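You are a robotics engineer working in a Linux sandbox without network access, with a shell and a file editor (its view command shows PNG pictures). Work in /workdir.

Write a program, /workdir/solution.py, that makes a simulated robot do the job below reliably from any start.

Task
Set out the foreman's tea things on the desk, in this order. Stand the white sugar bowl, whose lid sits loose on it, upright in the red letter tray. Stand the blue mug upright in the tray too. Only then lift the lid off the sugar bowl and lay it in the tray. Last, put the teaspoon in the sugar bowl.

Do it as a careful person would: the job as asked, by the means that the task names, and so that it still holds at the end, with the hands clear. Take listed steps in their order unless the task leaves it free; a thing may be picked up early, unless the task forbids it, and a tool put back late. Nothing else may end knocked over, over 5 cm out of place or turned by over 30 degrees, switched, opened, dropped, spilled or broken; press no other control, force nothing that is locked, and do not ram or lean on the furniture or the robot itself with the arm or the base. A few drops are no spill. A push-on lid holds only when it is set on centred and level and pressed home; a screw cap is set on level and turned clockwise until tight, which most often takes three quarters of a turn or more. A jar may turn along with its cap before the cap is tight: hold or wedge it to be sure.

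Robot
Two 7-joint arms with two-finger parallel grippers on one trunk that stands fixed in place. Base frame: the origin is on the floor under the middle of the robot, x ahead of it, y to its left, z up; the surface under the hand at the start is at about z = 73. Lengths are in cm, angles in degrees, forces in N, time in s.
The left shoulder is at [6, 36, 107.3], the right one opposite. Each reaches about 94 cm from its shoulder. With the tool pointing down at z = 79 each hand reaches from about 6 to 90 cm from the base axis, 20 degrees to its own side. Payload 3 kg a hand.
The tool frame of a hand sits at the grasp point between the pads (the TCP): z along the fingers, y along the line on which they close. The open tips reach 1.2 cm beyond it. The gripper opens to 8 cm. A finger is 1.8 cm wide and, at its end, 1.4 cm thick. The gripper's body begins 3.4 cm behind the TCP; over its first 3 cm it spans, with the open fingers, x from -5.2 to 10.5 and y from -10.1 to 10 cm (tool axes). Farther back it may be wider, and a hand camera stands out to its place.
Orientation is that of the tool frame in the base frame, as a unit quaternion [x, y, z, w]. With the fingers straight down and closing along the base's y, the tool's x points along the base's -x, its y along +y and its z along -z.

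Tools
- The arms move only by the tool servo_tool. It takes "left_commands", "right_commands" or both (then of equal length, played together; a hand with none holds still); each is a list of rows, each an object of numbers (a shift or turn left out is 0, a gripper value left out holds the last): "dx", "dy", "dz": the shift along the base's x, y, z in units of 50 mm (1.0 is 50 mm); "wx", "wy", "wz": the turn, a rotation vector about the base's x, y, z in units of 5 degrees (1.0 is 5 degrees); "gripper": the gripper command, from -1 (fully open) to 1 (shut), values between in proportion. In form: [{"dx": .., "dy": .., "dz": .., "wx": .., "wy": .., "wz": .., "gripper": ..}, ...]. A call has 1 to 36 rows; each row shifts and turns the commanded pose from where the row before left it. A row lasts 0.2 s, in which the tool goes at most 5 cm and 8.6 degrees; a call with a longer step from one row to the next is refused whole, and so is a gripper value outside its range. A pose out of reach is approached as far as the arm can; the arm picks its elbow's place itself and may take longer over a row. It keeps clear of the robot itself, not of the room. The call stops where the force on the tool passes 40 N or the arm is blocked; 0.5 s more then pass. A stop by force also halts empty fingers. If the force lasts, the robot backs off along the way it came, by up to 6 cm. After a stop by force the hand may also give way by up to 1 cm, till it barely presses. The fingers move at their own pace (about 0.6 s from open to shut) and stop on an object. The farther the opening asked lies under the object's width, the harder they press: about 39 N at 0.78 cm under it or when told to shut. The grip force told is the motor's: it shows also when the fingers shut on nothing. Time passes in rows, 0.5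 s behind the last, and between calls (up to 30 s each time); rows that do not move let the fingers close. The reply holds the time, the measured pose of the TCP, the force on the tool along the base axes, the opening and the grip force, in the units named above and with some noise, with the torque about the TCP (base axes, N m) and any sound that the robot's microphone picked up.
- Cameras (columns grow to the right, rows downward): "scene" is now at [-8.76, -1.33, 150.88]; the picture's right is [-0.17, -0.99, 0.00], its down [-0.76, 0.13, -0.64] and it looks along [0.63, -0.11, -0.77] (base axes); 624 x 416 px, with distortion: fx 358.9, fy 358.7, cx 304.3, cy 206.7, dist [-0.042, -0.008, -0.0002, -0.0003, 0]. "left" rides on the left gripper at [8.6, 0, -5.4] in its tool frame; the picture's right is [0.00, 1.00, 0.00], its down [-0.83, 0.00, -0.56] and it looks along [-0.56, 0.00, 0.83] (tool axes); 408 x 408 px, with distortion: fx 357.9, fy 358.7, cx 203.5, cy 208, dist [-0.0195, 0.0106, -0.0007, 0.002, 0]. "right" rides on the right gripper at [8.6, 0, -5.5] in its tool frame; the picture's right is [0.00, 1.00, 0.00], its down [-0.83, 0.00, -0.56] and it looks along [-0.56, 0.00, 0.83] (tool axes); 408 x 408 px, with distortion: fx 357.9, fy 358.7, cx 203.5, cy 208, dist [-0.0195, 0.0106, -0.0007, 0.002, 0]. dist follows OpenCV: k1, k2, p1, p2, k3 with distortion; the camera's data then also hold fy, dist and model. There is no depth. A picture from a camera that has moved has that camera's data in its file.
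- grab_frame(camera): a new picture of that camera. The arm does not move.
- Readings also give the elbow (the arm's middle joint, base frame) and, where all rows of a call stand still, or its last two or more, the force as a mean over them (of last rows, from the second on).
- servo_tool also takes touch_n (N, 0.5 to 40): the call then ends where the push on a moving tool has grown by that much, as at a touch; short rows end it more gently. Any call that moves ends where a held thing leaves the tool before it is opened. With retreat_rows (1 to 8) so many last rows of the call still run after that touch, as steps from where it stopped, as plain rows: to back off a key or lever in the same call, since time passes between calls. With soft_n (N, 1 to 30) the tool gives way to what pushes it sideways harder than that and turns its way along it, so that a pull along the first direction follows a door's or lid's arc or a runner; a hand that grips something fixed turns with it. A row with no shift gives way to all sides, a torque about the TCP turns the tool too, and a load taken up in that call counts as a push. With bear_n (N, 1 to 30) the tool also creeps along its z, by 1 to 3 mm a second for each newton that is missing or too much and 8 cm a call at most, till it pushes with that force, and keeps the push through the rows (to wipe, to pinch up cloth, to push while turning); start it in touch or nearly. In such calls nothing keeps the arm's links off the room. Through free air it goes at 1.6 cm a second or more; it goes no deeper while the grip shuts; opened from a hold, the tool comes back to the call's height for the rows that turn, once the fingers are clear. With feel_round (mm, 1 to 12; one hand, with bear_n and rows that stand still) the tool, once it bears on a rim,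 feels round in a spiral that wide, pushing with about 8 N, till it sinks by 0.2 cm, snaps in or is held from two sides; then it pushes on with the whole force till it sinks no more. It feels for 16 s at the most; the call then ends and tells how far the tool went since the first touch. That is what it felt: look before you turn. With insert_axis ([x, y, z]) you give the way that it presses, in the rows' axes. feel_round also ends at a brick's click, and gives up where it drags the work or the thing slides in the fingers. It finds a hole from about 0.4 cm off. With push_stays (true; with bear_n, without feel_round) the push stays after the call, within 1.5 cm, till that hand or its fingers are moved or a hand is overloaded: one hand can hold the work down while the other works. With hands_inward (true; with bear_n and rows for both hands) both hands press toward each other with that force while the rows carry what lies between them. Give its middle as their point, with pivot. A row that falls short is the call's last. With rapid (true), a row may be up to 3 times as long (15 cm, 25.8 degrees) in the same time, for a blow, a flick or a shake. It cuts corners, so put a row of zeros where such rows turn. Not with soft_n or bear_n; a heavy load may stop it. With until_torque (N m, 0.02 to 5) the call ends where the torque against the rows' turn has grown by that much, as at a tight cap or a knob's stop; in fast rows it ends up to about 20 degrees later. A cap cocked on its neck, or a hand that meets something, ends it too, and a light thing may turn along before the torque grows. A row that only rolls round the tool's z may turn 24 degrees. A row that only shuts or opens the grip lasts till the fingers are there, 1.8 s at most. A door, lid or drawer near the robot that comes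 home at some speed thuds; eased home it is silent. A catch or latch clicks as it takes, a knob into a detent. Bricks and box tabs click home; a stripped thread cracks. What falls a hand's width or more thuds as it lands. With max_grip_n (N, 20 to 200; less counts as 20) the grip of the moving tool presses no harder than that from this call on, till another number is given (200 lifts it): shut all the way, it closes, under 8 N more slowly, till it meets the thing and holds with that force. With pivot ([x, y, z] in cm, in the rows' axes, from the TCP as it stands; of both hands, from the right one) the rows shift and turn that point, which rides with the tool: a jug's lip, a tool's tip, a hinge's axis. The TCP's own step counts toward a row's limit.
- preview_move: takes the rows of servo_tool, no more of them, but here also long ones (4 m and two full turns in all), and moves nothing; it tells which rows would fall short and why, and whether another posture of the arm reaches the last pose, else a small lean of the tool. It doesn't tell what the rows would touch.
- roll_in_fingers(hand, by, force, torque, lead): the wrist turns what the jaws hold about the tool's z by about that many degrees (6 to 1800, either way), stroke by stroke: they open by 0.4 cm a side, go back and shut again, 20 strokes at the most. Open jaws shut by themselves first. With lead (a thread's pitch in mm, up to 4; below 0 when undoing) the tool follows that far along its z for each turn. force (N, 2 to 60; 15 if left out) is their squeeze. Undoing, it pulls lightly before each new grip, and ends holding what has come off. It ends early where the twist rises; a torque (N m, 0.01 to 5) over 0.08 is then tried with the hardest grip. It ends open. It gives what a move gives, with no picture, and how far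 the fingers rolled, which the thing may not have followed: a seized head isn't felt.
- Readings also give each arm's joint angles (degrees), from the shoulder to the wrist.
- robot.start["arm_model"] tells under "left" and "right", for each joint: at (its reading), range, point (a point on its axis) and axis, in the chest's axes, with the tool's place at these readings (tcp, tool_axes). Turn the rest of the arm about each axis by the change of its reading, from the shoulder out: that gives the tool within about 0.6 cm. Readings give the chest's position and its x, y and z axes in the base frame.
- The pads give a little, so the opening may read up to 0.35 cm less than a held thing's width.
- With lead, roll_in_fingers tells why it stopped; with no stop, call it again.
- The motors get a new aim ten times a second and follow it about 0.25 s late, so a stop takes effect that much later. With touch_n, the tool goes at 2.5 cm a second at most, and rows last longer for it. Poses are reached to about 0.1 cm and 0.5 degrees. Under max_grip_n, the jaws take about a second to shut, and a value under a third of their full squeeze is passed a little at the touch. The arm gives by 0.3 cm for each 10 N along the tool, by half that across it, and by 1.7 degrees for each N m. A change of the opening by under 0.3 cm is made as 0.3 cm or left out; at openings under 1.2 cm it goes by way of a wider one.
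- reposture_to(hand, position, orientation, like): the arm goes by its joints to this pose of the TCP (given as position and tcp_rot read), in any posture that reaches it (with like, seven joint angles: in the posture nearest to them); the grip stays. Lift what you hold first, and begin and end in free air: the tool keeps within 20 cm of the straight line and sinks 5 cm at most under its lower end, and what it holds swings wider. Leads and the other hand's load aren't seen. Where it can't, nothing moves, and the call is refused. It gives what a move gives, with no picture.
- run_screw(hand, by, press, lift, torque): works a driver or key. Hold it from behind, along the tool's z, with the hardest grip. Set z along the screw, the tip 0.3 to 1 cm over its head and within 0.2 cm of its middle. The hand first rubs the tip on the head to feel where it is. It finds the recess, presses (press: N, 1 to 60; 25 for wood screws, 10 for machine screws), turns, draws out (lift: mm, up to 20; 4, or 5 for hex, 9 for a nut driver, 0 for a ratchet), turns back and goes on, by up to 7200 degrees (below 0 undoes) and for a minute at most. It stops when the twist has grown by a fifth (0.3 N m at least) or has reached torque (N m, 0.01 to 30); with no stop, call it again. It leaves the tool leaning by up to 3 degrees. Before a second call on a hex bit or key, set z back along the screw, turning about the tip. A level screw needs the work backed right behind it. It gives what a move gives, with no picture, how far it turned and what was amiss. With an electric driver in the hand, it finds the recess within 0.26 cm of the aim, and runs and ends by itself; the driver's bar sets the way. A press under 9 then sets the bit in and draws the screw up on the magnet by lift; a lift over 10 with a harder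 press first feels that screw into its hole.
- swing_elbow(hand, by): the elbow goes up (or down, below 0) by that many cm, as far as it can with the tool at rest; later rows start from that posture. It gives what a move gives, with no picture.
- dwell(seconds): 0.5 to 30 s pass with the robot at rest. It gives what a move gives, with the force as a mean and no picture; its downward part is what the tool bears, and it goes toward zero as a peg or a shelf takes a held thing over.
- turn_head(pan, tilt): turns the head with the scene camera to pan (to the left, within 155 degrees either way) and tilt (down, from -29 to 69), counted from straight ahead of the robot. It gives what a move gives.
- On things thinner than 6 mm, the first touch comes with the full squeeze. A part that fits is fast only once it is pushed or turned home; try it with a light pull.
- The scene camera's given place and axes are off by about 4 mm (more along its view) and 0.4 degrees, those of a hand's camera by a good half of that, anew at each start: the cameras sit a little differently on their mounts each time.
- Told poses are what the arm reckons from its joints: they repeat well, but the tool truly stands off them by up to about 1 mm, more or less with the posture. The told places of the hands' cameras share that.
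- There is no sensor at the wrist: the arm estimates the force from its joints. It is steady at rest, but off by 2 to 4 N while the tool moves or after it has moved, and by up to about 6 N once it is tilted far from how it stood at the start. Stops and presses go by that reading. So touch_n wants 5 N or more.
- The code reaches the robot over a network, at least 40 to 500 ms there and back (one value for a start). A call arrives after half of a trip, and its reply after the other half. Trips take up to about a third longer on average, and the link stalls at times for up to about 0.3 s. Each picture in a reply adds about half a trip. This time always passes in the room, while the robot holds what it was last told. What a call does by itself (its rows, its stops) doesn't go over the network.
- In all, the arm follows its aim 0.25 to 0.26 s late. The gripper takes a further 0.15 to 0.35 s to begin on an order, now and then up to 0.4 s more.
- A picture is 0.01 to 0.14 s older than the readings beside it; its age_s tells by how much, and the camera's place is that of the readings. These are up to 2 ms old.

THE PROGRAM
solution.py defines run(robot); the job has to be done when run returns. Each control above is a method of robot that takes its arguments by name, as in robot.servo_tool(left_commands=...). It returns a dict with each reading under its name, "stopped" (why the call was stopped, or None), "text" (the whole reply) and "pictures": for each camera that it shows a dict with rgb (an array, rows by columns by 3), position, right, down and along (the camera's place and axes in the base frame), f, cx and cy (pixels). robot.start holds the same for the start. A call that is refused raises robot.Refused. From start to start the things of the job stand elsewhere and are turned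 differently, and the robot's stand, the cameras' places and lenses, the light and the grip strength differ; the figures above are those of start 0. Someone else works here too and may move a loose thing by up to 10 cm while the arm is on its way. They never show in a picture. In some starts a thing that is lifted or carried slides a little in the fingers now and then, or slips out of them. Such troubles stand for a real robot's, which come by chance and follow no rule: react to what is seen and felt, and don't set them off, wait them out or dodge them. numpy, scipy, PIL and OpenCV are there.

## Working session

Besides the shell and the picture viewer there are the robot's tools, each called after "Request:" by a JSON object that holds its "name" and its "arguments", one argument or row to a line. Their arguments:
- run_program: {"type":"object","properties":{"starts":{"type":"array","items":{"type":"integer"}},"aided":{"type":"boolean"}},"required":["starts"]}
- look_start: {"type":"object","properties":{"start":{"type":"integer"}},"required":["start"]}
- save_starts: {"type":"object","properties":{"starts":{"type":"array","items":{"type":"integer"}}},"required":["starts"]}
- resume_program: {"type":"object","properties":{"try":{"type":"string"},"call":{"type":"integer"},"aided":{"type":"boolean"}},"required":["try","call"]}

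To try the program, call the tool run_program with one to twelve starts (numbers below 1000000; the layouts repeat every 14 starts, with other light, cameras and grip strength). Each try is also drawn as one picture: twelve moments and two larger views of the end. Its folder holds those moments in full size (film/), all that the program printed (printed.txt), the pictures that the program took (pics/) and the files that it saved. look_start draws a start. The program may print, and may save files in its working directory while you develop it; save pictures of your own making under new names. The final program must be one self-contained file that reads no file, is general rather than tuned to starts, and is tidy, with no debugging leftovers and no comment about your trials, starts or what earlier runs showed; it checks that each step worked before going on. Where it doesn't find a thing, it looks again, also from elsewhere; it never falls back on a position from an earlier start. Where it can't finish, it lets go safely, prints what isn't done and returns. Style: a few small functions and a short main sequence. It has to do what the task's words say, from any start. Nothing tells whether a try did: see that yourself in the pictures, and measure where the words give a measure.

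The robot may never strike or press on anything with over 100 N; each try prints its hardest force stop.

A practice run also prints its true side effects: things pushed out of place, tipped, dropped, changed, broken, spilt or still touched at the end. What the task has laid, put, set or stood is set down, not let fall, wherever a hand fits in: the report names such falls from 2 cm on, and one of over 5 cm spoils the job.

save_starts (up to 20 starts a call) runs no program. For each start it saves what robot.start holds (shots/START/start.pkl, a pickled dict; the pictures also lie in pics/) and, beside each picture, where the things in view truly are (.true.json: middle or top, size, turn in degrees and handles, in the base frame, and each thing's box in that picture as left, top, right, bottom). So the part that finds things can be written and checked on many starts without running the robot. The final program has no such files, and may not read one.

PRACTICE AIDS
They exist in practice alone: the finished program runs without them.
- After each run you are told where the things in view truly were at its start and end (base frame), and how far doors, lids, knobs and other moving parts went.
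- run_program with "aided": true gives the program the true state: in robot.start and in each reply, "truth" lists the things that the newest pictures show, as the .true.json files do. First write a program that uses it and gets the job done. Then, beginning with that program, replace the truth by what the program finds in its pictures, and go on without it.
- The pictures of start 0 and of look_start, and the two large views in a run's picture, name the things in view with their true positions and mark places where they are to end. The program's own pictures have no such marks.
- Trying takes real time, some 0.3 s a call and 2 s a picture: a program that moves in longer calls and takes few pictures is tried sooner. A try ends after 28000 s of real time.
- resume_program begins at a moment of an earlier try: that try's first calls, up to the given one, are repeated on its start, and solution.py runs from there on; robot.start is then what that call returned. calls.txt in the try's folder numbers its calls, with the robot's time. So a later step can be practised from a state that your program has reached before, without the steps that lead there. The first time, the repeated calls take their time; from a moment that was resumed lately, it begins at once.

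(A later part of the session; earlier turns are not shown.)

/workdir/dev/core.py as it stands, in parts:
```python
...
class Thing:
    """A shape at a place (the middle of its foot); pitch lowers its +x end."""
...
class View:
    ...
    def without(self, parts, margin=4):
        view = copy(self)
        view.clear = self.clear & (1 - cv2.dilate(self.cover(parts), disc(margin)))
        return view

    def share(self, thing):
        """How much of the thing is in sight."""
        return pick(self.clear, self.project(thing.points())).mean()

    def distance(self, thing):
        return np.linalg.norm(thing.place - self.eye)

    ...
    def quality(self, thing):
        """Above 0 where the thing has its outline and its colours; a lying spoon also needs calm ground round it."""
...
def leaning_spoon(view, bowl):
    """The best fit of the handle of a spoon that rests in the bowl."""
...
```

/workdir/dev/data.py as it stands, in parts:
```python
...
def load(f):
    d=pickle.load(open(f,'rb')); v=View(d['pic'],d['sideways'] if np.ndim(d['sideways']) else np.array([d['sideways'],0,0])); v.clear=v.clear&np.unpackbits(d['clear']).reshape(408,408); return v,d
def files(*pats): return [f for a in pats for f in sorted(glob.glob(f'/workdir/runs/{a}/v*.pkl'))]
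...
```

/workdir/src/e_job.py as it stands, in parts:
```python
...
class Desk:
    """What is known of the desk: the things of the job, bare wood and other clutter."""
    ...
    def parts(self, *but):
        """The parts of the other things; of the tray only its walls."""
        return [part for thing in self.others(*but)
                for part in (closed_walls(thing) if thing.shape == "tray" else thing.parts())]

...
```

```bash
cd /workdir; cat src/c_hands.py src/e_job.py
```

```text
# ---------------------------------------------------------------- the hands

DOWN = Rotation.from_euler("y", 180, degrees=True)
PAD_TIP, PAD_HALF_WIDTH = np.array([0.9, 0, 1.2]), 0.87
HAND_BODY = [block((-3.1, 3.1), (-10.3, 10.3), (-10.5, -3.4)), block((-5.2, -3), (-2, 2), (-8.3, -4.5)),
             block((3, 8), (-2.2, 2.2), (-9, -6)), block((8, 10.5), (-2.2, 2.2), (-8, -4.9)),
             block((-4.5, 4.5), (-4.5, 4.5), (-30, -11))]


def rotation(poses):
    return Rotation.from_euler("ZYX", poses[..., 3:] * (1, -1, 1), degrees=True) * DOWN


def placed(points, poses):
    """Points of the tool frame in the base frame, for one pose or a list of them."""
    return points @ rotation(poses).inv().as_matrix() + poses[..., None, :3]


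def fingers(opening):
    return [block((-half, half), (side * opening / 2, side * (opening / 2 + thick)), span)
            for side in (-1, 1) for half, thick, span in ((0.9, 1.8, (-1, 1.2)), (1.1, 2.9, (-3.4, -1)))]


def hand_points(opening):
    """Points that fill the hand and the room that its fingers sweep, in the tool frame."""
    swept = [np.vstack(fingers(opening)[i::2]) for i in (0, 1)]
    spans = [zip(part.min(0), part.max(0), (1.6, 1.6, 7)) for part in swept + HAND_BODY]
    return np.vstack([block(*(np.linspace(a, b, int((b - a) / gap) + 2) for a, b, gap in span)) for span in spans])


def raised(poses, by):
    return poses + (0, 0, by, 0, 0, 0)


def backed(poses, by):
    """The poses shifted level towards the camera's side."""
    return np.concatenate([poses[..., :3] + turned((-by, 0, 0), poses[..., 3]), poses[..., 3:]], -1)


def withdrawn(pose, by):
    """The pose drawn back along the fingers."""
    return np.r_[placed(np.array([[0, 0, -by]]), pose)[0], pose[3:]]


def apart(poses, pose):
    """How unlike the poses are but for their height; below 1 they count as the same."""
    gap = np.abs(poses - pose)
    return np.hypot(gap[..., 0], gap[..., 1]) / 2 + gap[..., 3:].sum(-1) / 20


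def in_steps(corners, step):
    """Poses along the corners, at most that many cm and 7 degrees apart."""
    poses = [corners[0]]
    for a, b in zip(corners, corners[1:]):
        count = max(np.linalg.norm((b - a)[:3]) / step, np.abs(b - a)[3:].sum() / 7)
        poses += list(np.linspace(a, b, int(np.ceil(count - 1e-6)) + 1)[1:])
    return np.array(poses)


class Hand:
    """One arm with its gripper and camera; load holds the parts of what it carries."""

    def __init__(self, robot, name):
        self.robot, self.name, self.side = robot, name, 1 if name == "left" else -1
        self.shoulder = np.array([6, 36 * self.side, 107.3])
        self.rest = np.array([40, 47 * self.side, 108, 0, 0, 0.0])
        self.reading, self.load, self.camera_offset = robot.start, [], np.zeros(3)
        self.pose, self.aim, self.failed = self.measured(), self.rest, []

    @property
    def width(self):
        return self.reading[self.name + "_grip_width"]

    def measured(self):
        turn = Rotation.from_quat(self.reading[self.name + "_tcp_rot"]) * DOWN.inv()
        angles = turn.as_euler("ZYX", degrees=True) * (1, -1, 1)
        return self.unwound(np.r_[self.reading[self.name + "_position"], angles])

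    def twist(self, poses):
        """How far the wrist is turned from the middle of its range."""
        x, y, _ = np.moveaxis(poses[..., :3] - self.shoulder, -1, 0)
        return poses[..., 3] - np.degrees(np.arctan2(y, x)) + 45 * self.side

    def unwound(self, poses):
        return poses - np.multiply.outer(np.round(self.twist(poses) / 360), (0, 0, 0, 360, 0, 0))

    def strain(self, poses):
        """A cost for each pose that grows near the arm's limits, and is endless beyond them."""
        axis = rotation(poses).apply((0, 0, 1))
        flange = poses[:, :3] - 20.7 * axis - self.shoulder
        outward = flange - axis * np.sum(flange * axis, 1, keepdims=True)
        wrist = flange - 8.8 * outward / np.linalg.norm(outward, axis=1, keepdims=True)
        span, level = np.linalg.norm(wrist, axis=1), np.linalg.norm(wrist[:, :2], axis=1)
        forearm = np.arccos(np.clip((476 + span ** 2) / (78.6 * span), -1, 1)) - np.arctan2(wrist[:, 2], level)
        tool = np.arctan2(-axis[:, 2], np.sum(axis[:, :2] * wrist[:, :2], 1) / level)
        bend, twist, tilt = np.degrees(tool - forearm) - 12, np.abs(self.twist(poses)), np.abs(poses[:, 4])
        cost = ((np.maximum(span - 62, 0) / 4) ** 2 + (np.maximum(18 - bend, 0) / 8) ** 2
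                + (twist / 140) ** 4 + twist / 200 + (tilt / 30) ** 4 + tilt / 40)
        return np.where((span < 71.1) & (twist < 152) & (tilt < 54), cost, np.inf)

    def habit(self, poses):
        """A gain for keeping to the pose aimed at, and a cost for poses that went wrong."""
        return 2.5 * np.minimum(apart(poses, self.aim) - 1, 0) + sum(5 * (apart(poses, bad) < 1) for bad in self.failed)

    def send(self, rows, **options):
        try:
            self.reading = self.robot.servo_tool(**{self.name + "_commands": rows}, **options)
        except self.robot.Refused as refusal:
            return str(refusal)
        return self.reading["stopped"]

    def follow(self, poses, step=4.5, **options):
        """Goes through the poses; tells why it stopped, or None."""
        way = in_steps([self.pose, *poses], step)
        turns = rotation(way)
        rows = [dict(zip(("dx", "dy", "dz", "wx", "wy", "wz"), map(float, np.r_[
            way[i + 1, :3] - way[i, :3], (turns[i + 1] * turns[i].inv()).as_rotvec(degrees=True)] / 5)))
            for i in range(len(way) - 1)]
        for first in range(0, len(rows), 36):
            stopped = self.send(rows[first:first + 36], **options)
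            if stopped:
                self.pose = self.measured()
                return stopped
        self.pose = way[-1]
        if np.linalg.norm((self.measured() - self.pose)[:3]) > 0.8:
            self.pose = self.measured()
            return "the arm fell short"
        return None

    def move(self, *poses, step=4.5):
        stopped = self.follow(poses, step)
        if stopped:
            raise Mishap(stopped)

    def lower(self, pose, step=0.5, touch=6):
        """Lines up over the pose and goes down to it; tells whether a touch ended that. An early one is tried again."""
        self.move(raised(pose, self.pose[2] - pose[2]))
        height = np.inf
        while self.follow([pose], step, touch_n=touch):
            if self.pose[2] < pose[2] + 1.2 or self.pose[2] > height - 0.3:
                return True
            height = self.pose[2]
        return False

    def set_down(self, pose):
        """Goes down to the pose and a little beyond, slowly at the last, until the load stands."""
        return self.lower(raised(pose, 1.6)) or self.lower(raised(pose, -0.8), 0.2)

    def feel_in(self):
        """Lets the load feel its way off a rim into the opening."""
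        self.send([{}] * 3, bear_n=8, feel_round=7, insert_axis=[0, 0, -1])
        self.pose = self.measured()

    def raise_elbow(self):
        """Undoes the elbow's drift to the side, which brings the shoulder near its stops."""
        if abs(self.reading[self.name + "_joint angles"][2]) > 15:
            with suppress(self.robot.Refused):
                self.reading = self.robot.swing_elbow(hand=self.name, by=30)

    def grip(self, opening):
        self.send([{"gripper": float(1 - opening / 4)}, {}, {}, {}])

    def view(self, hide_load=True):
        picture = self.robot.grab_frame(camera=self.name)["pictures"][self.name]
        view, pose = View(picture, self.camera_offset), self.measured()
        view = view.without([placed(part, pose) for part in fingers(self.width)], 14)
        return view.without([placed(part, pose) for part in self.load if hide_load], 18)

    def calibrate(self):
        """Finds where the camera truly sits, from where and how wide it sees the shut pads."""
        before = self.view()
        self.grip(0)
        view = self.view()
        self.grip(8)
        tip = placed(PAD_TIP[None], self.measured())[0]
        pixel, half_width = find_pads(before, view, view.project(tip))
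        expected = view.axes @ (tip - view.eye)
        ray = expected / expected[2] + np.r_[(pixel - view.project(tip)) / view.focal, 0]
        self.camera_offset = np.clip(expected - ray * PAD_HALF_WIDTH * view.focal[0] / half_width, -1.5, 1.5)


# ---------------------------------------------------------------- the desk and the job

SURVEY = [(54, 45), (54, 15), (54, -10), (54, -35)]
SEARCH = [(66, -20), (44, -15), (44, 25), (64, 5), (66, 35)]
STEPS = {"bowl": "the sugar bowl is not in the tray", "mug": "the mug is not in the tray",
         "lid": "the lid is not in the tray", "spoon": "the teaspoon is not in the sugar bowl"}


class Desk:
    """What is known of the desk: the things of the job, bare wood and other clutter."""

    def __init__(self):
        self.things, self.lost = {}, dict.fromkeys(("tray", "mug", "bowl", "spoon"))
        self.held, self.dropped = None, set()
        self.bare, self.covered = np.zeros((2, *GRID.shape[:2]), bool)

    def note(self, thing):
        self.things[thing.name] = thing
        self.lost.pop(thing.name, None)

    def remove(self, name):
        self.things = {other.name: other for other in self.others(name)}

    def forget(self, thing):
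        self.remove(thing.name)
        self.lost[thing.name] = thing.place

    def lid_is_off(self):
        return "lid" in self.things or self.held == "lid"

    def pieces(self, *names):
        """The things; where the lid is named and sits on the bowl, these are two."""
        bowl = self.things.get("bowl")
        if "lid" in names and bowl and bowl.shape == "lidded bowl":
            return {**self.things, "bowl": replace(bowl, shape="bowl"), "lid": lid_on(bowl)}
        return self.things

    def others(self, *but):
        return [thing for name, thing in self.pieces(*but).items() if name not in but]

    def parts(self, *but):
        """The parts of the other things; of the tray only its walls."""
        return [part for thing in self.others(*but)
                for part in (closed_walls(thing) if thing.shape == "tray" else thing.parts())]

    def front(self):
        """The x of the desk's front edge."""
        return np.median(GRID[np.argmax(self.bare, axis=0), 0, 0][self.bare.any(0)]) if self.bare.any() else 0

    def clutter(self, margin=1.5):
        """A map of the ground that is taken up by what isn't part of the job, with a margin."""
        taken = np.uint8(self.covered & ~self.bare & (GRID[..., 0] > self.front() + 3) | (GRID[..., 0] > 102))
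        return cv2.dilate(cv2.erode(taken, disc(2 / CELL)), disc((2 + margin) / CELL))

    def could_be(self, thing):
        """Whether the thing would be on the desk and out of the clutter, whose edges may look like it."""
        clutter = self.clutter(4.5 if thing.shape == "spoon" else 1.5)
        return thing.place[0] > self.front() + 1 and pick(clutter, on_grid(thing.points())).mean() < 0.5

    def heights(self, margin, *but):
        """A height map of the other things, widened by the margin; clutter counts as tall."""
        heights = np.full(GRID.shape[:2], DESK - 0.6, np.float32)
        for part in sorted(self.parts(*but), key=lambda part: part[:, 2].max()):
            fill(heights, on_grid(part), part[:, 2].max())
        return np.maximum(cv2.dilate(heights, disc(margin / CELL)), self.clutter() * np.float32(DESK + 35))

    def note_ground(self, view, clutter=False):
        """Notes what is bare wood and what is not; the spoon is too narrow to pass for clutter."""
        clear = view.without([part for thing in self.others("spoon") for part in thing.parts()], 8).clear
        self.bare |= view.flatten(view.colours["wood"] * clear, DESK) > 0.9
        self.covered |= clutter & (view.flatten((1 - view.colours["wood"]) * clear, DESK) > 0.9)

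    def screens(self, view, name):
        """The parts that may hide the thing in the view; the tray's slots could also pass for a spoon."""
        if name == "spoon":
            return self.parts(name)
        tray, thing = self.things.get("tray"), self.things.get(name)
        walls = walls_between(tray, view.eye, thing.place) if tray and thing and name != "tray" else []
        return self.parts(name, "tray") + walls

    def track(self, view, name, share):
        """Fits the thing anew where that share of it should be in sight, and forgets it if it isn't there."""
        view, known = view.without(self.screens(view, name)), self.things.get(name)
        if known and (view.share(known) < share or view.distance(known) > max(45, known.seen_from)):
            return False
        fits = [refine(view, known)] if known else []
        if name == "spoon" or not known or view.quality(fits[0]) < 0.15:
            shape = known.shape if known else "lidded bowl" if name == "bowl" and not self.lid_is_off() else name
            fits += [fit for fit in detect(view, shape, self.things.get("tray"))
                     if not known or np.linalg.norm(fit.place - known.place) < 13]
        best = max((fit for fit in fits if view.quality(fit) > 0 and self.could_be(fit)), key=view.score, default=None)
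        if best:
            self.note(replace(best, seen_from=view.distance(best)))
        elif known:
            self.forget(known)
        return best is not None

    def check_lid(self, view):
        """Unless the lid is known to be elsewhere, a close look tells whether it is on the bowl."""
        bowl, view = self.things["bowl"], view.without(self.screens(view, "bowl"))
        if not self.lid_is_off() and view.distance(bowl) < 43 and view.share(bowl) > 0.8:
            self.note(with_true_lid(view, bowl))
            self.lost["lid"] = bowl.place
        if self.things["bowl"].shape != "bowl":
            self.lost.pop("lid", None)

    def spot_spoon_in_bowl(self, view):
        """Whether a look from above shows a handle that sticks out of the bowl, past its rim."""
        bowl, height = self.things.get("bowl"), view.eye[2] - DESK
        view = view.without(self.parts("spoon", "bowl", "tray"))
        if bowl and bowl.shape == "bowl" and view.share(bowl) > 0.7 and view.distance(bowl) < 1.33 * height:
            spoon = leaning_spoon(view, bowl)
            if view.without(bowl.parts()).share(spoon) > 0.3 and view.quality(spoon) > 0:
                self.note(spoon)
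                return True
        return False

    def update(self, view, focus=(0, 0, 0)):
        """Brings everything up to date, and what is at the focus even if half hidden; tells what was seen."""
        near = {thing.name for thing in self.others("tray") if np.linalg.norm((thing.place - focus)[:2]) < 5}
        seen = set()
        for name in ("tray", "mug", "bowl", "lid", "spoon"):
            if name not in {*self.things, *self.lost}:
                continue
            if name == "spoon" and (name in self.lost or self.is_done(name)) and self.spot_spoon_in_bowl(view):
                seen.add(name)
            elif self.track(view, name, 0.35 if name in near else 0.7):
                seen.add(name)
                if name == "bowl":
                    self.check_lid(view)
        self.note_ground(view)
        return seen

    def is_done(self, name):
        thing, tray = self.things.get(name), self.things.get("tray")
        if name == "spoon":
            return thing and thing.pitch > 0
        return thing and tray and in_tray(tray, thing) and name not in self.dropped

    def steps_left(self):
        return [name for name in STEPS if not self.is_done(name)]

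    def next_thing(self):
        """What to take next, or None; a lid that is off before its time comes first."""
        name = next(iter(self.steps_left()), None)
        return "lid" if name in ("bowl", "mug") and "lid" in self.things else name


class Job:
    """The two hands at work on the desk."""

    def __init__(self, robot):
        self.hands = {name: Hand(robot, name) for name in ("left", "right")}
        self.desk, self.busy = Desk(), None

    def go(self, hand, pose):
        hand.move(*route(hand, hand.unwound(pose), self.desk))

    def rest(self, but=None):
        for hand in self.hands.values():
            if hand is not but and apart(hand.pose, hand.rest) > 1:
                hand.aim = hand.rest
                self.go(hand, hand.rest)
                hand.raise_elbow()

    def travel(self, hand, pose):
        self.rest(but=hand)
        self.go(hand, pose)

    def hand_near(self, place):
        return self.hands["left" if place[1] > 0 else "right"]

    def look_from(self, x, y):
        hand = self.hand_near((x, y))
        self.travel(hand, np.array([x, y, DESK + 43, 0, 0, 0]))
        hand.raise_elbow()
        view = hand.view()
        self.desk.update(view)
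        return view

    def look_at(self, hand, place):
        x, y, _ = place - hand.shoulder
        yaw = np.degrees(np.arctan2(y, x))
        over = hand.shoulder + turned((min(np.hypot(x, y) - 7, 72), 0, 0), yaw)
        self.travel(hand, np.r_[over[:2], DESK + 25, yaw, 0, 0])
        return self.desk.update(hand.view())

    def survey(self):
        """Calibrates the cameras and maps the whole desk."""
        for hand in self.hands.values():
            hand.calibrate()
        views = [self.look_from(*spot) for spot in SURVEY]
        self.search()
        for view in views:
            self.desk.note_ground(view, clutter=True)
        for thing in self.desk.others():
            if not self.desk.could_be(thing):
                self.desk.forget(thing)

    def search(self):
        """Looks for what is lost: where it last was, then all over the desk."""
        for name, place in list(self.desk.lost.items()):
            if name in self.desk.lost and place is not None:
                self.look_at(self.hand_near(place), place)
        for spot in SURVEY + SEARCH:
            if self.desk.lost:
                self.look_from(*spot)

    def hover(self, name, held=None):
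        """Plans the move, goes over its next pose and looks, till the plan holds from close by."""
        looks, ignored = 0, set(self.desk.lost) - {name, "tray", "bowl"}
        for _ in range(10):
            for lost in set(self.desk.lost) - ignored:
                raise Mishap(f"the {lost} is not to be seen")
            move = plan(name, self.desk, list(self.hands.values()), held)
            hand, pose, grip = move.hand, move.release if held else move.grasp, move.grip
            looks *= apart(pose, hand.aim) < 1
            hand.aim, entry = pose, backed(pose, grip.behind)
            spots = [raised(pose, 2.5)] if held else [withdrawn(entry, 10), raised(entry, 3)]
            if looks == len(spots):
                return move
            self.travel(hand, spots[looks])
            if not held and abs(hand.width - grip.opening) > 0.3:
                hand.grip(grip.opening)
            self.desk.update(hand.view(), (move.goal if held else move.thing).place)
            looks += 1
        raise Mishap("each look changes the plan")

    def push(self):
        """Feels for the desk beside the spoon and pushes the spoon along."""
        move, hand = self.busy, self.busy.hand
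        if hand.lower(raised(move.grasp, 0.5), touch=8):
            raise Mishap("the fingers met something")
        hand.lower(raised(move.grasp, -0.4), 0.15)
        start, end = (raised(pose, hand.pose[2] + 0.2 - pose[2]) for pose in (move.grasp, move.release))
        hand.move(start, end, end + (start - end) / 8, step=0.7)
        hand.move(raised(hand.pose, 3))
        self.desk.forget(move.goal)
        self.release()

    def take(self, name):
        """Closes on the thing and lifts it; the opening tells whether the hold is sound."""
        move = self.busy
        hand, grip, hold = move.hand, move.grip, HOLDS[name][move.hold]
        if hand.lower(raised(backed(move.grasp, grip.behind), grip.beyond), touch=8):
            raise Mishap("the fingers met something")
        hand.move(raised(move.grasp, grip.beyond), step=0.6)
        hand.lower(raised(move.grasp, -grip.beyond), 0.15)
        if hand.pose[2] > move.grasp[2] + 0.3:
            raise Mishap("the fingers did not get low enough")
        hand.grip(grip.most)
        hand.grip(0)
        if not grip.least < hand.width < grip.most:
            raise Mishap("the fingers missed it")
        self.desk.remove(name)
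        self.desk.held = name
        hand.load = [rotation(hold).inv().apply(part) for part in Thing(move.thing.shape, -hold[:3]).parts()]
        hand.move(raised(hand.pose, 1.5), step=0.7)
        if not grip.least < hand.width < grip.most:
            raise Mishap("it slid in the fingers")

    def has_lid_alone(self):
        """Whether the bowl has dropped from under its lid: the camera then sees more than its smooth belly."""
        hand = self.busy.hand
        if self.busy.thing.shape != "lidded bowl" or not 7 < hand.width < 7.8:
            return False
        foot = hand.pose[:3] - turned(HOLDS["bowl"][self.busy.hold][:3], hand.pose[3])
        view = hand.view(hide_load=False).without([rings((3.9, 5.3), (3.9, 6.5)) + foot], 18)
        belly = cv2.erode(view.cover([rings((3.6, 1.5), (4.47, 3.2), (4.3, 4.2)) + foot]), disc(18)) & view.clear
        return cv2.mean(np.abs(view.edges) + (view.colours["red"] > 0), belly)[0] > 0.21

    def put(self, name):
        """Sets the thing down by touch, and looks whether it is there."""
        move = self.hover(name, self.busy)
        hand, grip = move.hand, move.grip
        if self.has_lid_alone():
            raise Mishap("it dropped from under its lid")
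        touched = hand.set_down(move.release)
        if hand.width < grip.least * 0.9 or not (touched or name == "spoon"):
            raise Mishap("it slipped out")
        if hand.pose[2] > move.release[2] + grip.sag:
            raise Mishap("it came down on something")
        is_seat = name == "lid" and move.goal.place[2] > DESK + LID_SEAT / 2
        if is_seat and hand.pose[2] > move.release[2] + 0.25:
            hand.feel_in()
        self.release()
        self.desk.dropped.discard(name)
        placed_thing = replace(self.desk.things["bowl"], shape="lidded bowl") if is_seat else move.goal
        self.desk.note(placed_thing)
        if placed_thing.name not in self.look_at(hand, placed_thing.place):
            self.desk.forget(placed_thing)

    def release(self):
        """Opens the fingers and draws them out the way they came."""
        hand, grip = self.busy.hand, self.busy.grip
        hand.grip(grip.opening)
        hand.load, self.busy, self.desk.held = [], None, None
        out = raised(backed(hand.pose, grip.behind), grip.beyond)
        hand.follow([raised(hand.pose, grip.beyond), out], 0.8)
        hand.follow([raised(out, 7)], 2)

    def put_back(self):
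        """Sets what is still in the hand down where it came from; a lid without its bowl goes on the bare desk."""
        hand, pose = self.busy.hand, self.busy.grasp
        if not self.has_lid_alone():
            self.travel(hand, raised(pose, 2.5))
            if not self.has_lid_alone() and hand.set_down(pose):
                return
        if self.busy.thing.shape == "lidded bowl":
            pose = self.place_for_lid()
            self.travel(hand, raised(pose, 2.5))
            hand.set_down(pose)

    def place_for_lid(self):
        """Finds the bowl that has dropped from under its lid; gives the pose that sets the lid down clear of it."""
        hand, desk = self.busy.hand, self.desk
        hand.load, desk.held = hand.load[:len(LID_TOP)], "lid"
        desk.lost["bowl"] = (self.busy.grasp[:3] + hand.pose[:3]) / 2
        self.search()
        poses = raised(holding("bowl", relay_stops(self.busy.thing, desk))[:, self.busy.hold], -BOWL_SHOULDER)
        return hand.unwound(poses[np.argmin(pose_costs(hand, poses, self.busy.grip, [(np.inf, desk.heights(2))]))])

    def recover(self, name):
        """After a mishap: lets go safely and leaves the thing to be found and set down anew."""
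        for hand in self.hands.values():
            hand.failed.append(hand.aim)
        if not self.busy:
            if name in self.desk.things:
                self.desk.forget(self.desk.things[name])
            return
        hand = self.busy.hand
        if hand.load:
            hand.grip(0)
            if hand.width > self.busy.grip.least / 2:
                with suppress(Mishap):
                    self.put_back()
        self.desk.dropped.add(name)
        self.desk.forget(Thing(self.desk.held or name, hand.pose[:3]))
        self.release()

    def handle(self, name):
        """Brings the thing to its goal, or to a place from where that is easier."""
        self.busy = self.hover(name)
        if self.busy.hold is None:
            self.push()
        else:
            self.take(name)
            self.put(name)
        for hand in self.hands.values():
            hand.failed.clear()

    def work(self):
        """Does the steps in their order; after a mishap it looks again and takes up the first one that is left."""
        tries = Counter()
        while max(tries.values(), default=0) < 10:
            name = "search"
            try:
                if tries and "tray" in self.desk.things:
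                    self.look_from(52, self.desk.things["tray"].place[1])
                self.search()
                name = self.desk.next_thing()
                if not name:
                    return
                self.handle(name)
            except Mishap as mishap:
                print(f"{name}: {mishap}")
                self.recover(name)
            tries[name] += 1


def run(robot):
    job = Job(robot)
    try:
        job.survey()
        job.work()
        job.rest()
    except Mishap as mishap:
        print(mishap)
    for name in job.desk.steps_left():
        print("Not done:", STEPS[name])
```

```bash
cd /workdir; cat src/d_plan.py; cat build.sh; cat dev/vv.py; cat dev/ln2.py; cat dev/data.py
```

```text
# ---------------------------------------------------------------- planning

def by_tips(tips, yaw, tilt):
    """The pose that has the middle of the fingertips at that point."""
    return withdrawn(np.r_[tips, yaw, tilt, 0.0], 1.2)


# The hand's poses on each thing, in the thing's own frame.
HOLDS = {
    "bowl": [by_tips((0, 0, BOWL_SHOULDER + tilt / 150), 0, tilt) for tilt in (0, 10, 20, 28)],
    "lid": [by_tips((0, 0, 2.2 + tilt / 150), 0, tilt) for tilt in (0, 10, 20, 28)],
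    "mug": [by_tips(turned((3.7, 0, 6.5 + tilt / 29), at), at + side, tilt)
            for at, side, tilt in product(range(60, 301, 20), (-90, 90), (0, 15, 25, 35, 45, 53))],
    "spoon": [by_tips((along, 0, 0.9 * np.sin(np.radians(abs(tilt)))), flip, tilt)
              for along, flip, tilt in product((-2, 1, -3.5), (0, 180), (0, 22, -30, -40))],
}
# The opening to come with; how far behind the thing the fingers go down; how far they feel
# beyond the grasp for the bowl's shoulder or the desk; the widths of a sound hold; how much
# lower than planned the thing may come to hang; and how far the hand may be turned from a
# hold: a spoon then swings into line as the fingers shut.
Grip = namedtuple("Grip", "opening behind beyond least most sag skews")
GRIPS = {"bowl": Grip(8.0, 2.6, 0.4, 7.72, 8.0, 1.0, range(0, 360, 15)),
         "lid": Grip(4.6, 0, 0, 1.4, 2.3, 1.2, range(0, 360, 15)),
         "mug": Grip(3.6, 0, 0, 0.2, 1.3, 3.0, [0]),
         "spoon": Grip(8.0, 0, 0.4, 0.07, 1.3, 3.0, [0, -20, 20, -35, 35])}
Move = namedtuple("Move", "cost hand thing grip hold grasp goal release")
RELAY_COST, PUSH_COST = 5.6, 12.0


def holding(name, things):
    """The hand's pose for each of the things (rows) in each of the holds (columns)."""
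    holds = np.array(HOLDS[name])
    poses = [np.c_[holds[:, :3] @ thing.turn().T + thing.place, holds[:, 3] + thing.yaw,
                   holds[:, 4] - thing.pitch * np.cos(np.radians(holds[:, 3])), holds[:, 5]] for thing in things]
    return np.reshape(poses, (-1, len(holds), 6))


def clearance(heights, points):
    """How high each set of points is, at the least, above what stands under it."""
    return np.min(points[..., 2] - pick(heights, on_grid(points)), axis=-1)


def pose_costs(hand, poses, grip, maps):
    """What each pose costs the hand; maps holds height maps, each with the cost of running into it."""
    listed = hand.unwound(poses.reshape(-1, 6))
    if not len(listed):
        return poses[..., 0]
    costs = hand.strain(listed) + hand.habit(listed)
    body = hand_points(grip.opening)
    for by, batch in product({0, grip.behind}, range(0, len(listed), 1000)):
        near = batch + np.flatnonzero(np.isfinite(costs[batch:batch + 1000]))
        if len(near):
            points = placed(body, backed(listed[near], by))
            costs[near] += sum(np.where(clearance(heights, points) > 0.4, 0, cost) for cost, heights in maps)
    return costs.reshape(poses.shape[:-1])


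def grasps(thing, heights):
    """Poses to take the thing in, for each skew (rows) and hold (columns), and what they cost."""
    skews = np.array(GRIPS[thing.name].skews, float)[:, None]
    poses = holding(thing.name, [thing]) + skews[..., None] * (0, 0, 0, 1, 0, 0)
    if thing.name != "spoon":
        return poses, 0.0
    pivots = poses[..., None, :3]
    swung = turned(thing.points() - pivots, skews[..., None]) + pivots
    low_end = np.maximum(-2.7 - np.array(HOLDS["spoon"])[:, 0], 0)
    return poses, np.where((clearance(heights, swung) > 0) | (skews == 0), (skews / 25) ** 2 + 1.5 * low_end, np.inf)


def lying_at(shape, places, heights):
    """The shape at each of the places in a number of turns, wherever it has room."""
    things = [Thing(shape, place, turn) for place, turn in product(places, range(0, 360, 20))]
    return [thing for thing in things if clearance(heights, thing.points()) > 0]


def tray_goals(thing, desk):
    """Free places in the tray with their costs: best in a corner and well away from what stands there."""
    tray, is_lid = desk.things["tray"], thing.name == "lid"
    others = [other.place for other in desk.others(thing.name, "tray")]
    spots = product((-6, -3, 0, 3, 6), range(-10, 11, 4)) if is_lid else product((-5.4, 0, 5.4), (-9.6, 0, 9.6))
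    places = [tray.place + turned((x, y, TRAY_FLOOR - DESK), tray.yaw) for x, y in spots]

    def cost(place):
        crowding = sum(max(15 - np.linalg.norm((place - other)[:2]), 0) for other in others) / 5
        return crowding + (not is_lid) * (11 - np.linalg.norm((place - tray.place)[:2])) / 3

    goals = lying_at(thing.shape, places, desk.heights(1.8, thing.name))
    return goals, [cost(goal.place) for goal in goals]


def bowl_goals(desk):
    """The spoon leaning steeply in the bowl, with its tip a little past the middle of the bottom."""
    spoons = [Thing("spoon", np.zeros(3), yaw, 56) for yaw in range(0, 360, 15)]
    return [replace(spoon, place=desk.things["bowl"].place + turned((1.0, 0, 0.8), spoon.yaw)
                    - spoon.turn() @ (7, 0, 0.9)) for spoon in spoons], [0.0] * len(spoons)


def goals_of(thing, desk):
    """Where the thing is to go, with costs; a lid that is off before its time goes back on the bowl."""
    if thing.name == "spoon":
        return bowl_goals(desk)
    if thing.name == "lid" and desk.steps_left()[0] != "lid":
        seats = [replace(lid_on(desk.things["bowl"]), yaw=yaw) for yaw in range(0, 360, 15)]
        return seats, [0.0] * len(seats)
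    return tray_goals(thing, desk)


def relay_stops(thing, desk):
    """Places on the bare desk from where the thing could be taken anew."""
    spots = sorted(product((9, 15, 21), range(-42, 43, 7)), key=lambda spot: np.hypot(2 * spot[0] - 18, spot[1]))
    places = [np.array([desk.front() + x, y, DESK]) for x, y in spots]
    stops = lying_at(thing.shape, places, desk.heights(4, thing.name))
    return stops[:210:4] if thing.name == "mug" else stops[:240]


def push_aside(spoon, desk, hands, maps):
    """A move without a hold: the fingers push the spoon sideways, to where there is more room round it."""
    crowded = np.float32(desk.heights(11, "spoon") > DESK) + (GRID[..., 0] < desk.front() + 4)
    moves, grip = [], GRIPS["spoon"]._replace(opening=3.0)
    for hand, side, flip, tilt, slant in product(hands, (-1, 1), (-90, 90), (0, 20, -20, -35), range(-30, 31, 10)):
        ahead = turned((0, side, 0), spoon.yaw + slant)
        middle = spoon.place + turned((0.5, 0, 0.9 * np.sin(np.radians(abs(tilt)))), spoon.yaw)
        way = hand.unwound(np.array([by_tips(middle + by * ahead, spoon.yaw + slant + flip, tilt)
                                     for by in (-2 - abs(slant) / 22, 2, 6)]))
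        goal = spoon.shifted(*7 * ahead[:2], slant)
        if clearance(maps[1][1], goal.points()) > 0 and goal.place[0] > desk.front() + 4:
            cost = pose_costs(hand, way, grip, maps).mean() + 10 * pick(crowded, on_grid(goal.points())).mean()
            moves.append(Move(cost, hand, spoon, grip, None, way[0], goal, way[-1]))
    return min(moves, key=lambda move: move.cost, default=None)


def releases_of(thing, desk, hands, maps):
    """Where the thing could be set down, the poses for that, and what each hand then pays up to the goal."""
    goals, goal_costs = goals_of(thing, desk)
    ends = goals + relay_stops(thing, desk)
    poses = holding(thing.name, ends)
    costs = np.array([pose_costs(hand, poses, GRIPS[thing.name], maps) for hand in hands])
    finish = np.min(costs[:, :len(goals)] + np.c_[goal_costs], axis=1, keepdims=True, initial=np.inf)
    onward = np.min(costs[:, len(goals):] + finish, axis=(0, 2)) + RELAY_COST
    lengths = np.array([np.linalg.norm(end.place - thing.place) for end in ends])
    return ends, poses, costs + np.c_[np.r_[goal_costs, onward] + lengths / 40]


def plan(name, desk, hands, held=None):
    """The cheapest next move: straight to the goal or, where that is awkward, first to a handier place."""
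    thing, grip = held.thing if held else desk.pieces(name)[name], GRIPS[name]
    maps = [(2.0, desk.heights(1.5, name)), (np.inf, desk.heights(0.7, name))]
    starts, swing = grasps(thing, maps[1][1])
    ends, releases, puts = releases_of(thing, desk, hands, maps)
    if held:
        takes = np.full((len(hands), 1, len(HOLDS[name])), np.inf)
        takes[hands.index(held.hand), 0, held.hold] = 0
    else:
        takes = np.array([pose_costs(hand, starts, grip, maps) + swing for hand in hands])
    costs = takes.min(1) + puts.min(1, initial=np.inf)
    side, hold = np.unravel_index(np.argmin(costs), costs.shape)
    hand, skew, end = hands[side], np.argmin(takes[side, :, hold]), np.argmin(puts[side, :, hold])
    move = Move(costs[side, hold], hand, thing, grip, hold, hand.unwound(starts[skew, hold]),
                ends[end], hand.unwound(releases[end, hold]))
    if name == "spoon" and not held and move.cost > PUSH_COST:
        push = push_aside(thing, desk, hands, maps)
        move = push if push and push.cost + PUSH_COST < move.cost else move
    if np.isinf(move.cost):
        raise Mishap("there is no room for the hand")
    return move


def hazard(hand, way, heights, front):
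    """How badly a slip would end along the way: in a long fall, on top of something or near the desk's edge."""
    load = placed(np.vstack(hand.load), way)
    fall = load[..., 2].min(1) - DESK
    onto = np.any(pick(heights, on_grid(load)) > DESK + 2, axis=1)
    edge = np.maximum(front + 11 - load[..., 0].mean(1), 0)
    return np.sum((0.2 + fall / 10) * (1 + 1.5 * onto + edge / 3)) + 100 * np.isinf(hand.strain(way)).any()


def route(hand, end, desk):
    """Poses to the end, or above it, that keep clear of everything, also of a thing that is lost."""
    heights = np.maximum(desk.heights(2.5), DESK + 10 if desk.lost else 0)
    points, step = np.vstack([hand_points(hand.width), *hand.load]), 3.1 if hand.load else 4.0
    detours = [[], [np.r_[min(pose[0], 66), pose[1:]] for pose in (hand.pose, end)]]
    if hand.load and apart(hand.pose, end) > 6:
        detours += [[np.r_[x, (hand.pose + share * (end - hand.pose))[1:]]]
                    for x, share in product((64, 70, 76, 82), (0.1, 0.4, 0.7))]
    ways = [in_steps([hand.pose, *detour, end], step) for detour in detours]
    for way in ways:
        need = way[:, 2] + 2.5 - clearance(heights, placed(points, way))
        away = step * np.abs(np.subtract.outer(np.arange(len(way)), np.arange(len(way))))
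        way[:, 2] = np.maximum(way[:, 2], np.max(need - np.maximum(away - step, 0), axis=1))
    if hand.load:
        return min(ways, key=lambda way: hazard(hand, way, heights, desk.front()))
    return min(ways, key=lambda way: way[:, 2].max() + len(way) / 2)
#!/bin/bash
cd /workdir; cat src/a_shapes.py src/b_vision.py src/c_hands.py src/d_plan.py src/e_job.py > dev/core.py
cp dev/core.py solution.py; [ "$1" = dev ] && cat dev/wrap.py >> solution.py
[ "$2" = cheat ] && echo "_CHEAT=True" >> solution.py
python3 -c "import ast;ast.parse(open('solution.py').read())"; wc -l dev/core.py
from data import *
ims=[]; col=sys.argv[1]
for a in sys.argv[2:]:
    run,ns=a.split(':'); run=run.replace('_','_start')
    for n in ns.split(','):
        v,d=load(f'/workdir/runs/{run}/v{int(n):02d}.pkl'); im=v.rgb.copy(); im[v.clear==0]=im[v.clear==0]*.6
        for key,c0 in (('before',(255,255,0)),('after',(0,255,0))):
          for k,t in d[key].items():
            if key=='after' or k not in d['after']: c,_=cv2.findContours(v.cover(Thing(*t).parts()),0,1); cv2.drawContours(im,c,-1,c0,1)
        cv2.putText(im,f'{run[4:]}:{n}',(5,15),0,.5,(255,255,0),1); ims.append(im)
        for c in col.split(',') if col!='-' else []: ims.append(np.dstack([np.uint8((v.colours[c]+1)*127)]*3))
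nc=min(4,len(ims))
while len(ims)%nc: ims.append(ims[0]*0)
cv2.imwrite('/workdir/dev/v.png',np.vstack([np.hstack(ims[i:i+nc]) for i in range(0,len(ims),nc)])[...,::-1])
from data import *
import multiprocessing as mp
def one(f):
    d=pickle.load(open(f,'rb')); b=d['after'].get('bowl')
    if not b or b[0]!='bowl' or d['held']=='spoon': return
    v,d=load(f); D=Desk(); D.things={k:Thing(*t) for k,t in d['after'].items()}; b=D.things['bowl']
    w=v.without(D.parts('spoon','bowl','tray'))
    if w.share(b)<.7 or w.distance(b)>1.33*(w.eye[2]-73): return
    t=[t for t in d['truth'] if t['name']=='teaspoon']; inb=bool(t) and t[0]['centre'][2]>78 and np.hypot(*(t[0]['centre'][:2]-b.place[:2]))<5
    s=leaning_spoon(w,b)
    if w.without(b.parts()).share(s)>.3: return f[14:],inb,round(w.share(b),2),round(w.distance(b)),round(float(w.quality(s)),2),round(float(w.without(b.parts()).quality(s)),2)
if __name__=='__main__':
    with mp.Pool(2) as p: R=[r for r in p.map(one,files('017_*','018_*','019_*','020_*','021_*','022_*','024_*'),8) if r]
    T=sorted([r for r in R if r[1]],key=lambda r:r[4]); F=sorted([r for r in R if not r[1]],key=lambda r:-r[4])
    print(len(T),len(F)); print(*T[:5],sep='\n'); print(); print(*F[:5],sep='\n')
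import sys,glob,pickle,time
sys.path.insert(0,'/workdir/dev')
from core import *
import core
cv2.setNumThreads(1)
TN={'tray':'letter tray','mug':'mug','bowl':'sugar bowl','lid':'sugar bowl lid','spoon':'teaspoon'}
def truths(d):
    """name -> Thing for things at rest; a bowl with its lid has the shape 'lidded bowl'"""
    T={t['name']:t for t in d['truth']}; out={}
    for n in TN:
        t=T.get(TN[n])
        if t and n!=d['held'] and t['tilt']<8 and t['foot_top_z'][0]<73.6:
            p=np.r_[t['centre'][:2],max(t['foot_top_z'][0],73)]
            if n=='mug': p=p-turned((1.9,0,0),t['yaw'])
            out[n]=Thing(n,p,t['yaw'])
    if 'bowl' in out:
        l=T.get(TN['lid']); b=out['bowl']
        on=(d['held']!='lid' and abs(l['foot_top_z'][0]-b.place[2]-5.8)<.5 and np.hypot(*(l['centre'][:2]-b.place[:2]))<1) if l else d['lid_on']
        if on: out['bowl']=replace(b,shape='lidded bowl')
    return out
def hide(T,n):
    P=[p for k,t in T.items() if k not in(n,'tray') for p in t.parts()]
    if 'tray' in T and n!='tray' and not in_tray(T['tray'],T.get(n,T['tray'].shifted(99,0))): P+=T['tray'].parts()[1:]
    return P
def load(f):
    d=pickle.load(open(f,'rb')); v=View(d['pic'],d['sideways'] if np.ndim(d['sideways']) else np.array([d['sideways'],0,0])); v.clear=v.clear&np.unpackbits(d['clear']).reshape(408,408); return v,d
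def files(*pats): return [f for a in pats for f in sorted(glob.glob(f'/workdir/runs/{a}/v*.pkl'))]
def desk_of(run,n,key='after'):
    run='/workdir/runs/'+run.replace('_','_start'); D=pickle.load(open(run+'/desk.pkl','rb')); d=Desk(); sh=d.bare.shape
    d.bare,d.covered=[np.unpackbits(D[k])[:sh[0]*sh[1]].reshape(sh)>0 for k in('bare','covered')]
    d.things={k:Thing(*t) for k,t in pickle.load(open(f'{run}/v{n:02d}.pkl','rb'))[key].items()}; d.lost={}
    return d
class FR:
    start={'left_position':[35,48,108],'right_position':[35,-48,108],'left_tcp_rot':[0,1,0,0],'right_tcp_rot':[0,1,0,0],'left_grip_width':8,'right_grip_width':8}
def hands(): return list(Job(FR()).hands.values())
def picture(d,*but):
    h=d.heights(0.1,*but); return np.ascontiguousarray(np.dstack([np.clip((h-72)*20,0,255),d.bare*90,(h>100)*255]).astype(np.uint8))
```

```bash
cd /workdir/dev; python3 vv.py - 025_48:25,26,27; ls ../runs | tail -20
```

```text
022_start39
022_start40
023_start41
023_start42
023_start43
023_start44
023_start45
023_start46
023_start47
023_start48
023_start49
023_start50
024_start46
024_start48
025_start30
025_start32
025_start46
025_start48
025_start51
025_start52
```

View /workdir/dev/v.png

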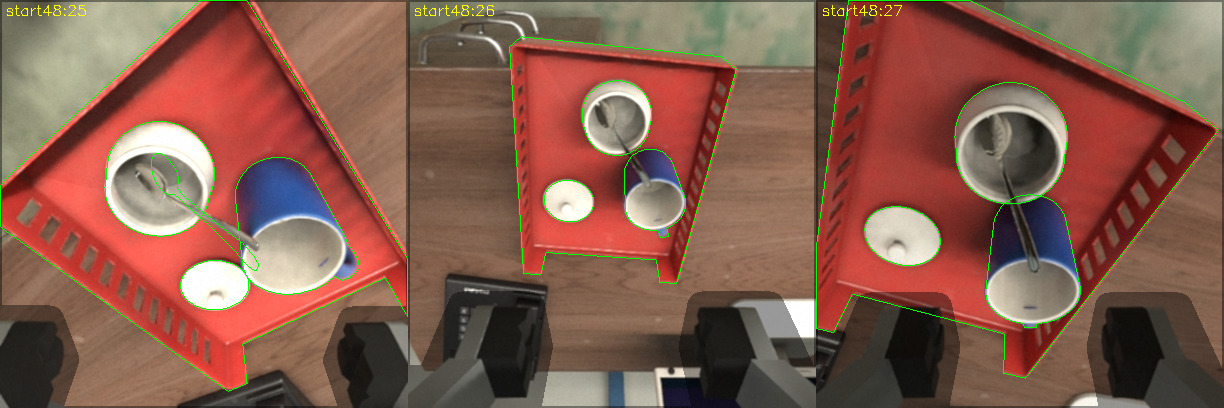

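```bash
cd /workdir/dev; cat > t1.py <<'E'
from data import *
for n in (25,26,27,28,29,30,31):
    f=f'/workdir/runs/025_start48/v{n:02d}.pkl'
    v,d=load(f); D=Desk(); D.things={k:Thing(*t) for k,t in d['after'].items()}; b=D.things['bowl']
    for nm,w in (('masked',v.without(D.parts('spoon','bowl','tray'))),('open',v)):
        s=leaning_spoon(w,b)
        print(n,nm,'bowl share %.2f dist/h %.2f yaw %.0f pitch %d stick %.2f q %.2f'%(w.share(b),w.distance(b)/(w.eye[2]-73),s.yaw,s.pitch,w.without(b.parts()).share(s),w.quality(s)))
print(d['truth'])
E
python3 t1.py
```

```text
25 masked bowl share 1.00 dist/h 1.11 yaw 218 pitch 42 stick 0.20 q 0.23
25 open bowl share 1.00 dist/h 1.11 yaw 219 pitch 46 stick 0.70 q 0.10
26 masked bowl share 0.99 dist/h 1.05 yaw 218 pitch 42 stick 0.00 q 0.01
26 open bowl share 1.00 dist/h 1.05 yaw 219 pitch 46 stick 0.70 q 0.12
27 masked bowl share 0.93 dist/h 1.06 yaw 207 pitch 50 stick 0.00 q 0.06
27 open bowl share 1.00 dist/h 1.06 yaw 218 pitch 42 stick 0.70 q 0.27
28 masked bowl share 0.00 dist/h 1.71 yaw -9 pitch 42 stick 0.00 q -0.47
28 open bowl share 0.00 dist/h 1.71 yaw -9 pitch 42 stick 0.00 q -0.47
29 masked bowl share 0.00 dist/h 1.27 yaw -9 pitch 42 stick 0.00 q -0.47
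29 open bowl share 0.00 dist/h 1.27 yaw -9 pitch 42 stick 0.00 q -0.47
30 masked bowl share 1.00 dist/h 1.05 yaw 219 pitch 50 stick 0.17 q 0.04
30 open bowl share 1.00 dist/h 1.05 yaw 219 pitch 46 stick 0.70 q 0.14
31 masked bowl share 0.95 dist/h 1.08 yaw 216 pitch 50 stick 0.00 q 0.22
31 open bowl share 1.00 dist/h 1.08 yaw 218 pitch 50 stick 0.70 q 0.20
[{'name': 'sugar bowl', 'centre': [59.9, -19.6, 76.6], 'size': [8.9, 8.9, 6.5], 'yaw': -134.0, 'tilt': 0, 'foot_top_z': [73.4, 79.9]}, {'name': 'card tray', 'top': [69.2, -20.1, 73.4], 'size': [24.0, 33.0], 'yaw': 85.0}, {'name': 'mug', 'centre': [71.3, -14.1, 78.1], 'size': [11.6, 7.8, 9.5], 'yaw': 16.0, 'tilt': 0, 'foot_top_z': [73.4, 82.9], 'handles': [[76.5, -12.5, 78.9]]}, {'name': 'sugar bowl lid', 'centre': [74.8, -26.8, 75.2], 'size': [7.8, 7.8, 3.6], 'yaw': -115.0, 'tilt': 0, 'foot_top_z': [73.4, 77.0], 'handles': [[74.8, -26.8, 76.6]]}, {'name': 'teaspoon', 'centre': [62.5, -18.8, 79.2], 'size': [14.0, 2.9, 1.4], 'yaw': -140.0, 'tilt': 47, 'foot_top_z': [73.6, 84.9], 'handles': [[63.5, -17.9, 80.6]]}]
```

```bash
cd /workdir/dev; cat > ln3.py <<'E'
from data import *
import multiprocessing as mp
def one(f):
    d=pickle.load(open(f,'rb')); b=d['after'].get('bowl')
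    if not b or b[0]!='bowl' or d['held']=='spoon': return
    v,d=load(f); D=Desk(); D.things={k:Thing(*t) for k,t in d['after'].items()}; b=D.things['bowl']
    w=v.without(D.parts('spoon','bowl','tray'))
    if w.share(b)<.7 or w.distance(b)>1.33*(w.eye[2]-73): return
    t=[t for t in d['truth'] if t['name']=='teaspoon']; inb=bool(t) and t[0]['centre'][2]>78 and np.hypot(*(t[0]['centre'][:2]-b.place[:2]))<5
    s=leaning_spoon(v,b)
    return f[14:],inb,round(v.without(b.parts()).share(s),2),round(w.distance(b)),round(float(v.quality(s)),2),round(float(w.quality(s)),2),round(float(v.without(b.parts()).quality(s)),2)
if __name__=='__main__':
    with mp.Pool(2) as p: R=[r for r in p.map(one,files('017_*','018_*','019_*','020_*','021_*','022_*','024_*','025_*'),8) if r]
    pickle.dump(R,open('ln3.pkl','wb'))
    print('low share',[r for r in R if r[2]<=.3 and r[1]])
    R=[r for r in R if r[2]>.3]
    T=sorted([r for r in R if r[1]],key=lambda r:r[4]); F=sorted([r for r in R if not r[1]],key=lambda r:-r[4])
    print(len(T),len(F)); print(*T[:10],sep='\n'); print(); print(*F[:10],sep='\n')
E
time python3 ln3.py
```

```text
low share []
135 74
('025_start51/v24.pkl', np.True_, np.float64(0.5), 51, -0.05, -0.05, 0.14)
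('025_start48/v55.pkl', np.True_, np.float64(0.7), 54, -0.02, -0.16, 0.07)
('025_start48/v66.pkl', np.True_, np.float64(0.7), 54, 0.0, -0.01, -0.01)
('025_start48/v33.pkl', np.True_, np.float64(0.7), 54, 0.01, -0.04, 0.02)
('025_start48/v114.pkl', np.True_, np.float64(0.7), 54, 0.03, -0.06, 0.07)
('025_start48/v44.pkl', np.True_, np.float64(0.7), 54, 0.03, -0.01, 0.04)
('025_start48/v77.pkl', np.True_, np.float64(0.7), 54, 0.05, 0.0, 0.06)
('025_start48/v125.pkl', np.True_, np.float64(0.7), 54, 0.06, 0.06, 0.05)
('025_start48/v99.pkl', np.True_, np.float64(0.7), 54, 0.06, 0.07, 0.06)
('025_start48/v52.pkl', np.True_, np.float64(0.7), 51, 0.08, -0.1, 0.34)

('022_start36/v23.pkl', False, np.float64(0.5), 59, -0.26, -0.26, 0.06)
('018_start15/v30.pkl', False, np.float64(0.52), 59, -0.27, -0.27, 0.08)
('018_start17/v19.pkl', False, np.float64(0.55), 58, -0.27, -0.27, 0.02)
('020_start29/v19.pkl', False, np.float64(0.5), 60, -0.28, -0.28, 0.05)
('019_start23/v21.pkl', False, np.float64(0.5), 39, -0.29, -0.29, -0.07)
('019_start22/v23.pkl', False, np.float64(0.5), 59, -0.3, -0.3, -0.03)
('022_start38/v22.pkl', False, np.float64(0.6), 57, -0.3, -0.3, 0.07)
('022_start39/v23.pkl', False, np.float64(0.68), 39, -0.3, -0.3, -0.04)
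('018_start14/v23.pkl', False, np.float64(0.42), 39, -0.31, -0.31, -0.11)
('020_start24/v19.pkl', False, np.float64(0.65), 56, -0.31, -0.31, 0.04)
real	1m11.744s
user	2m16.716s
sys	0m3.614s
```

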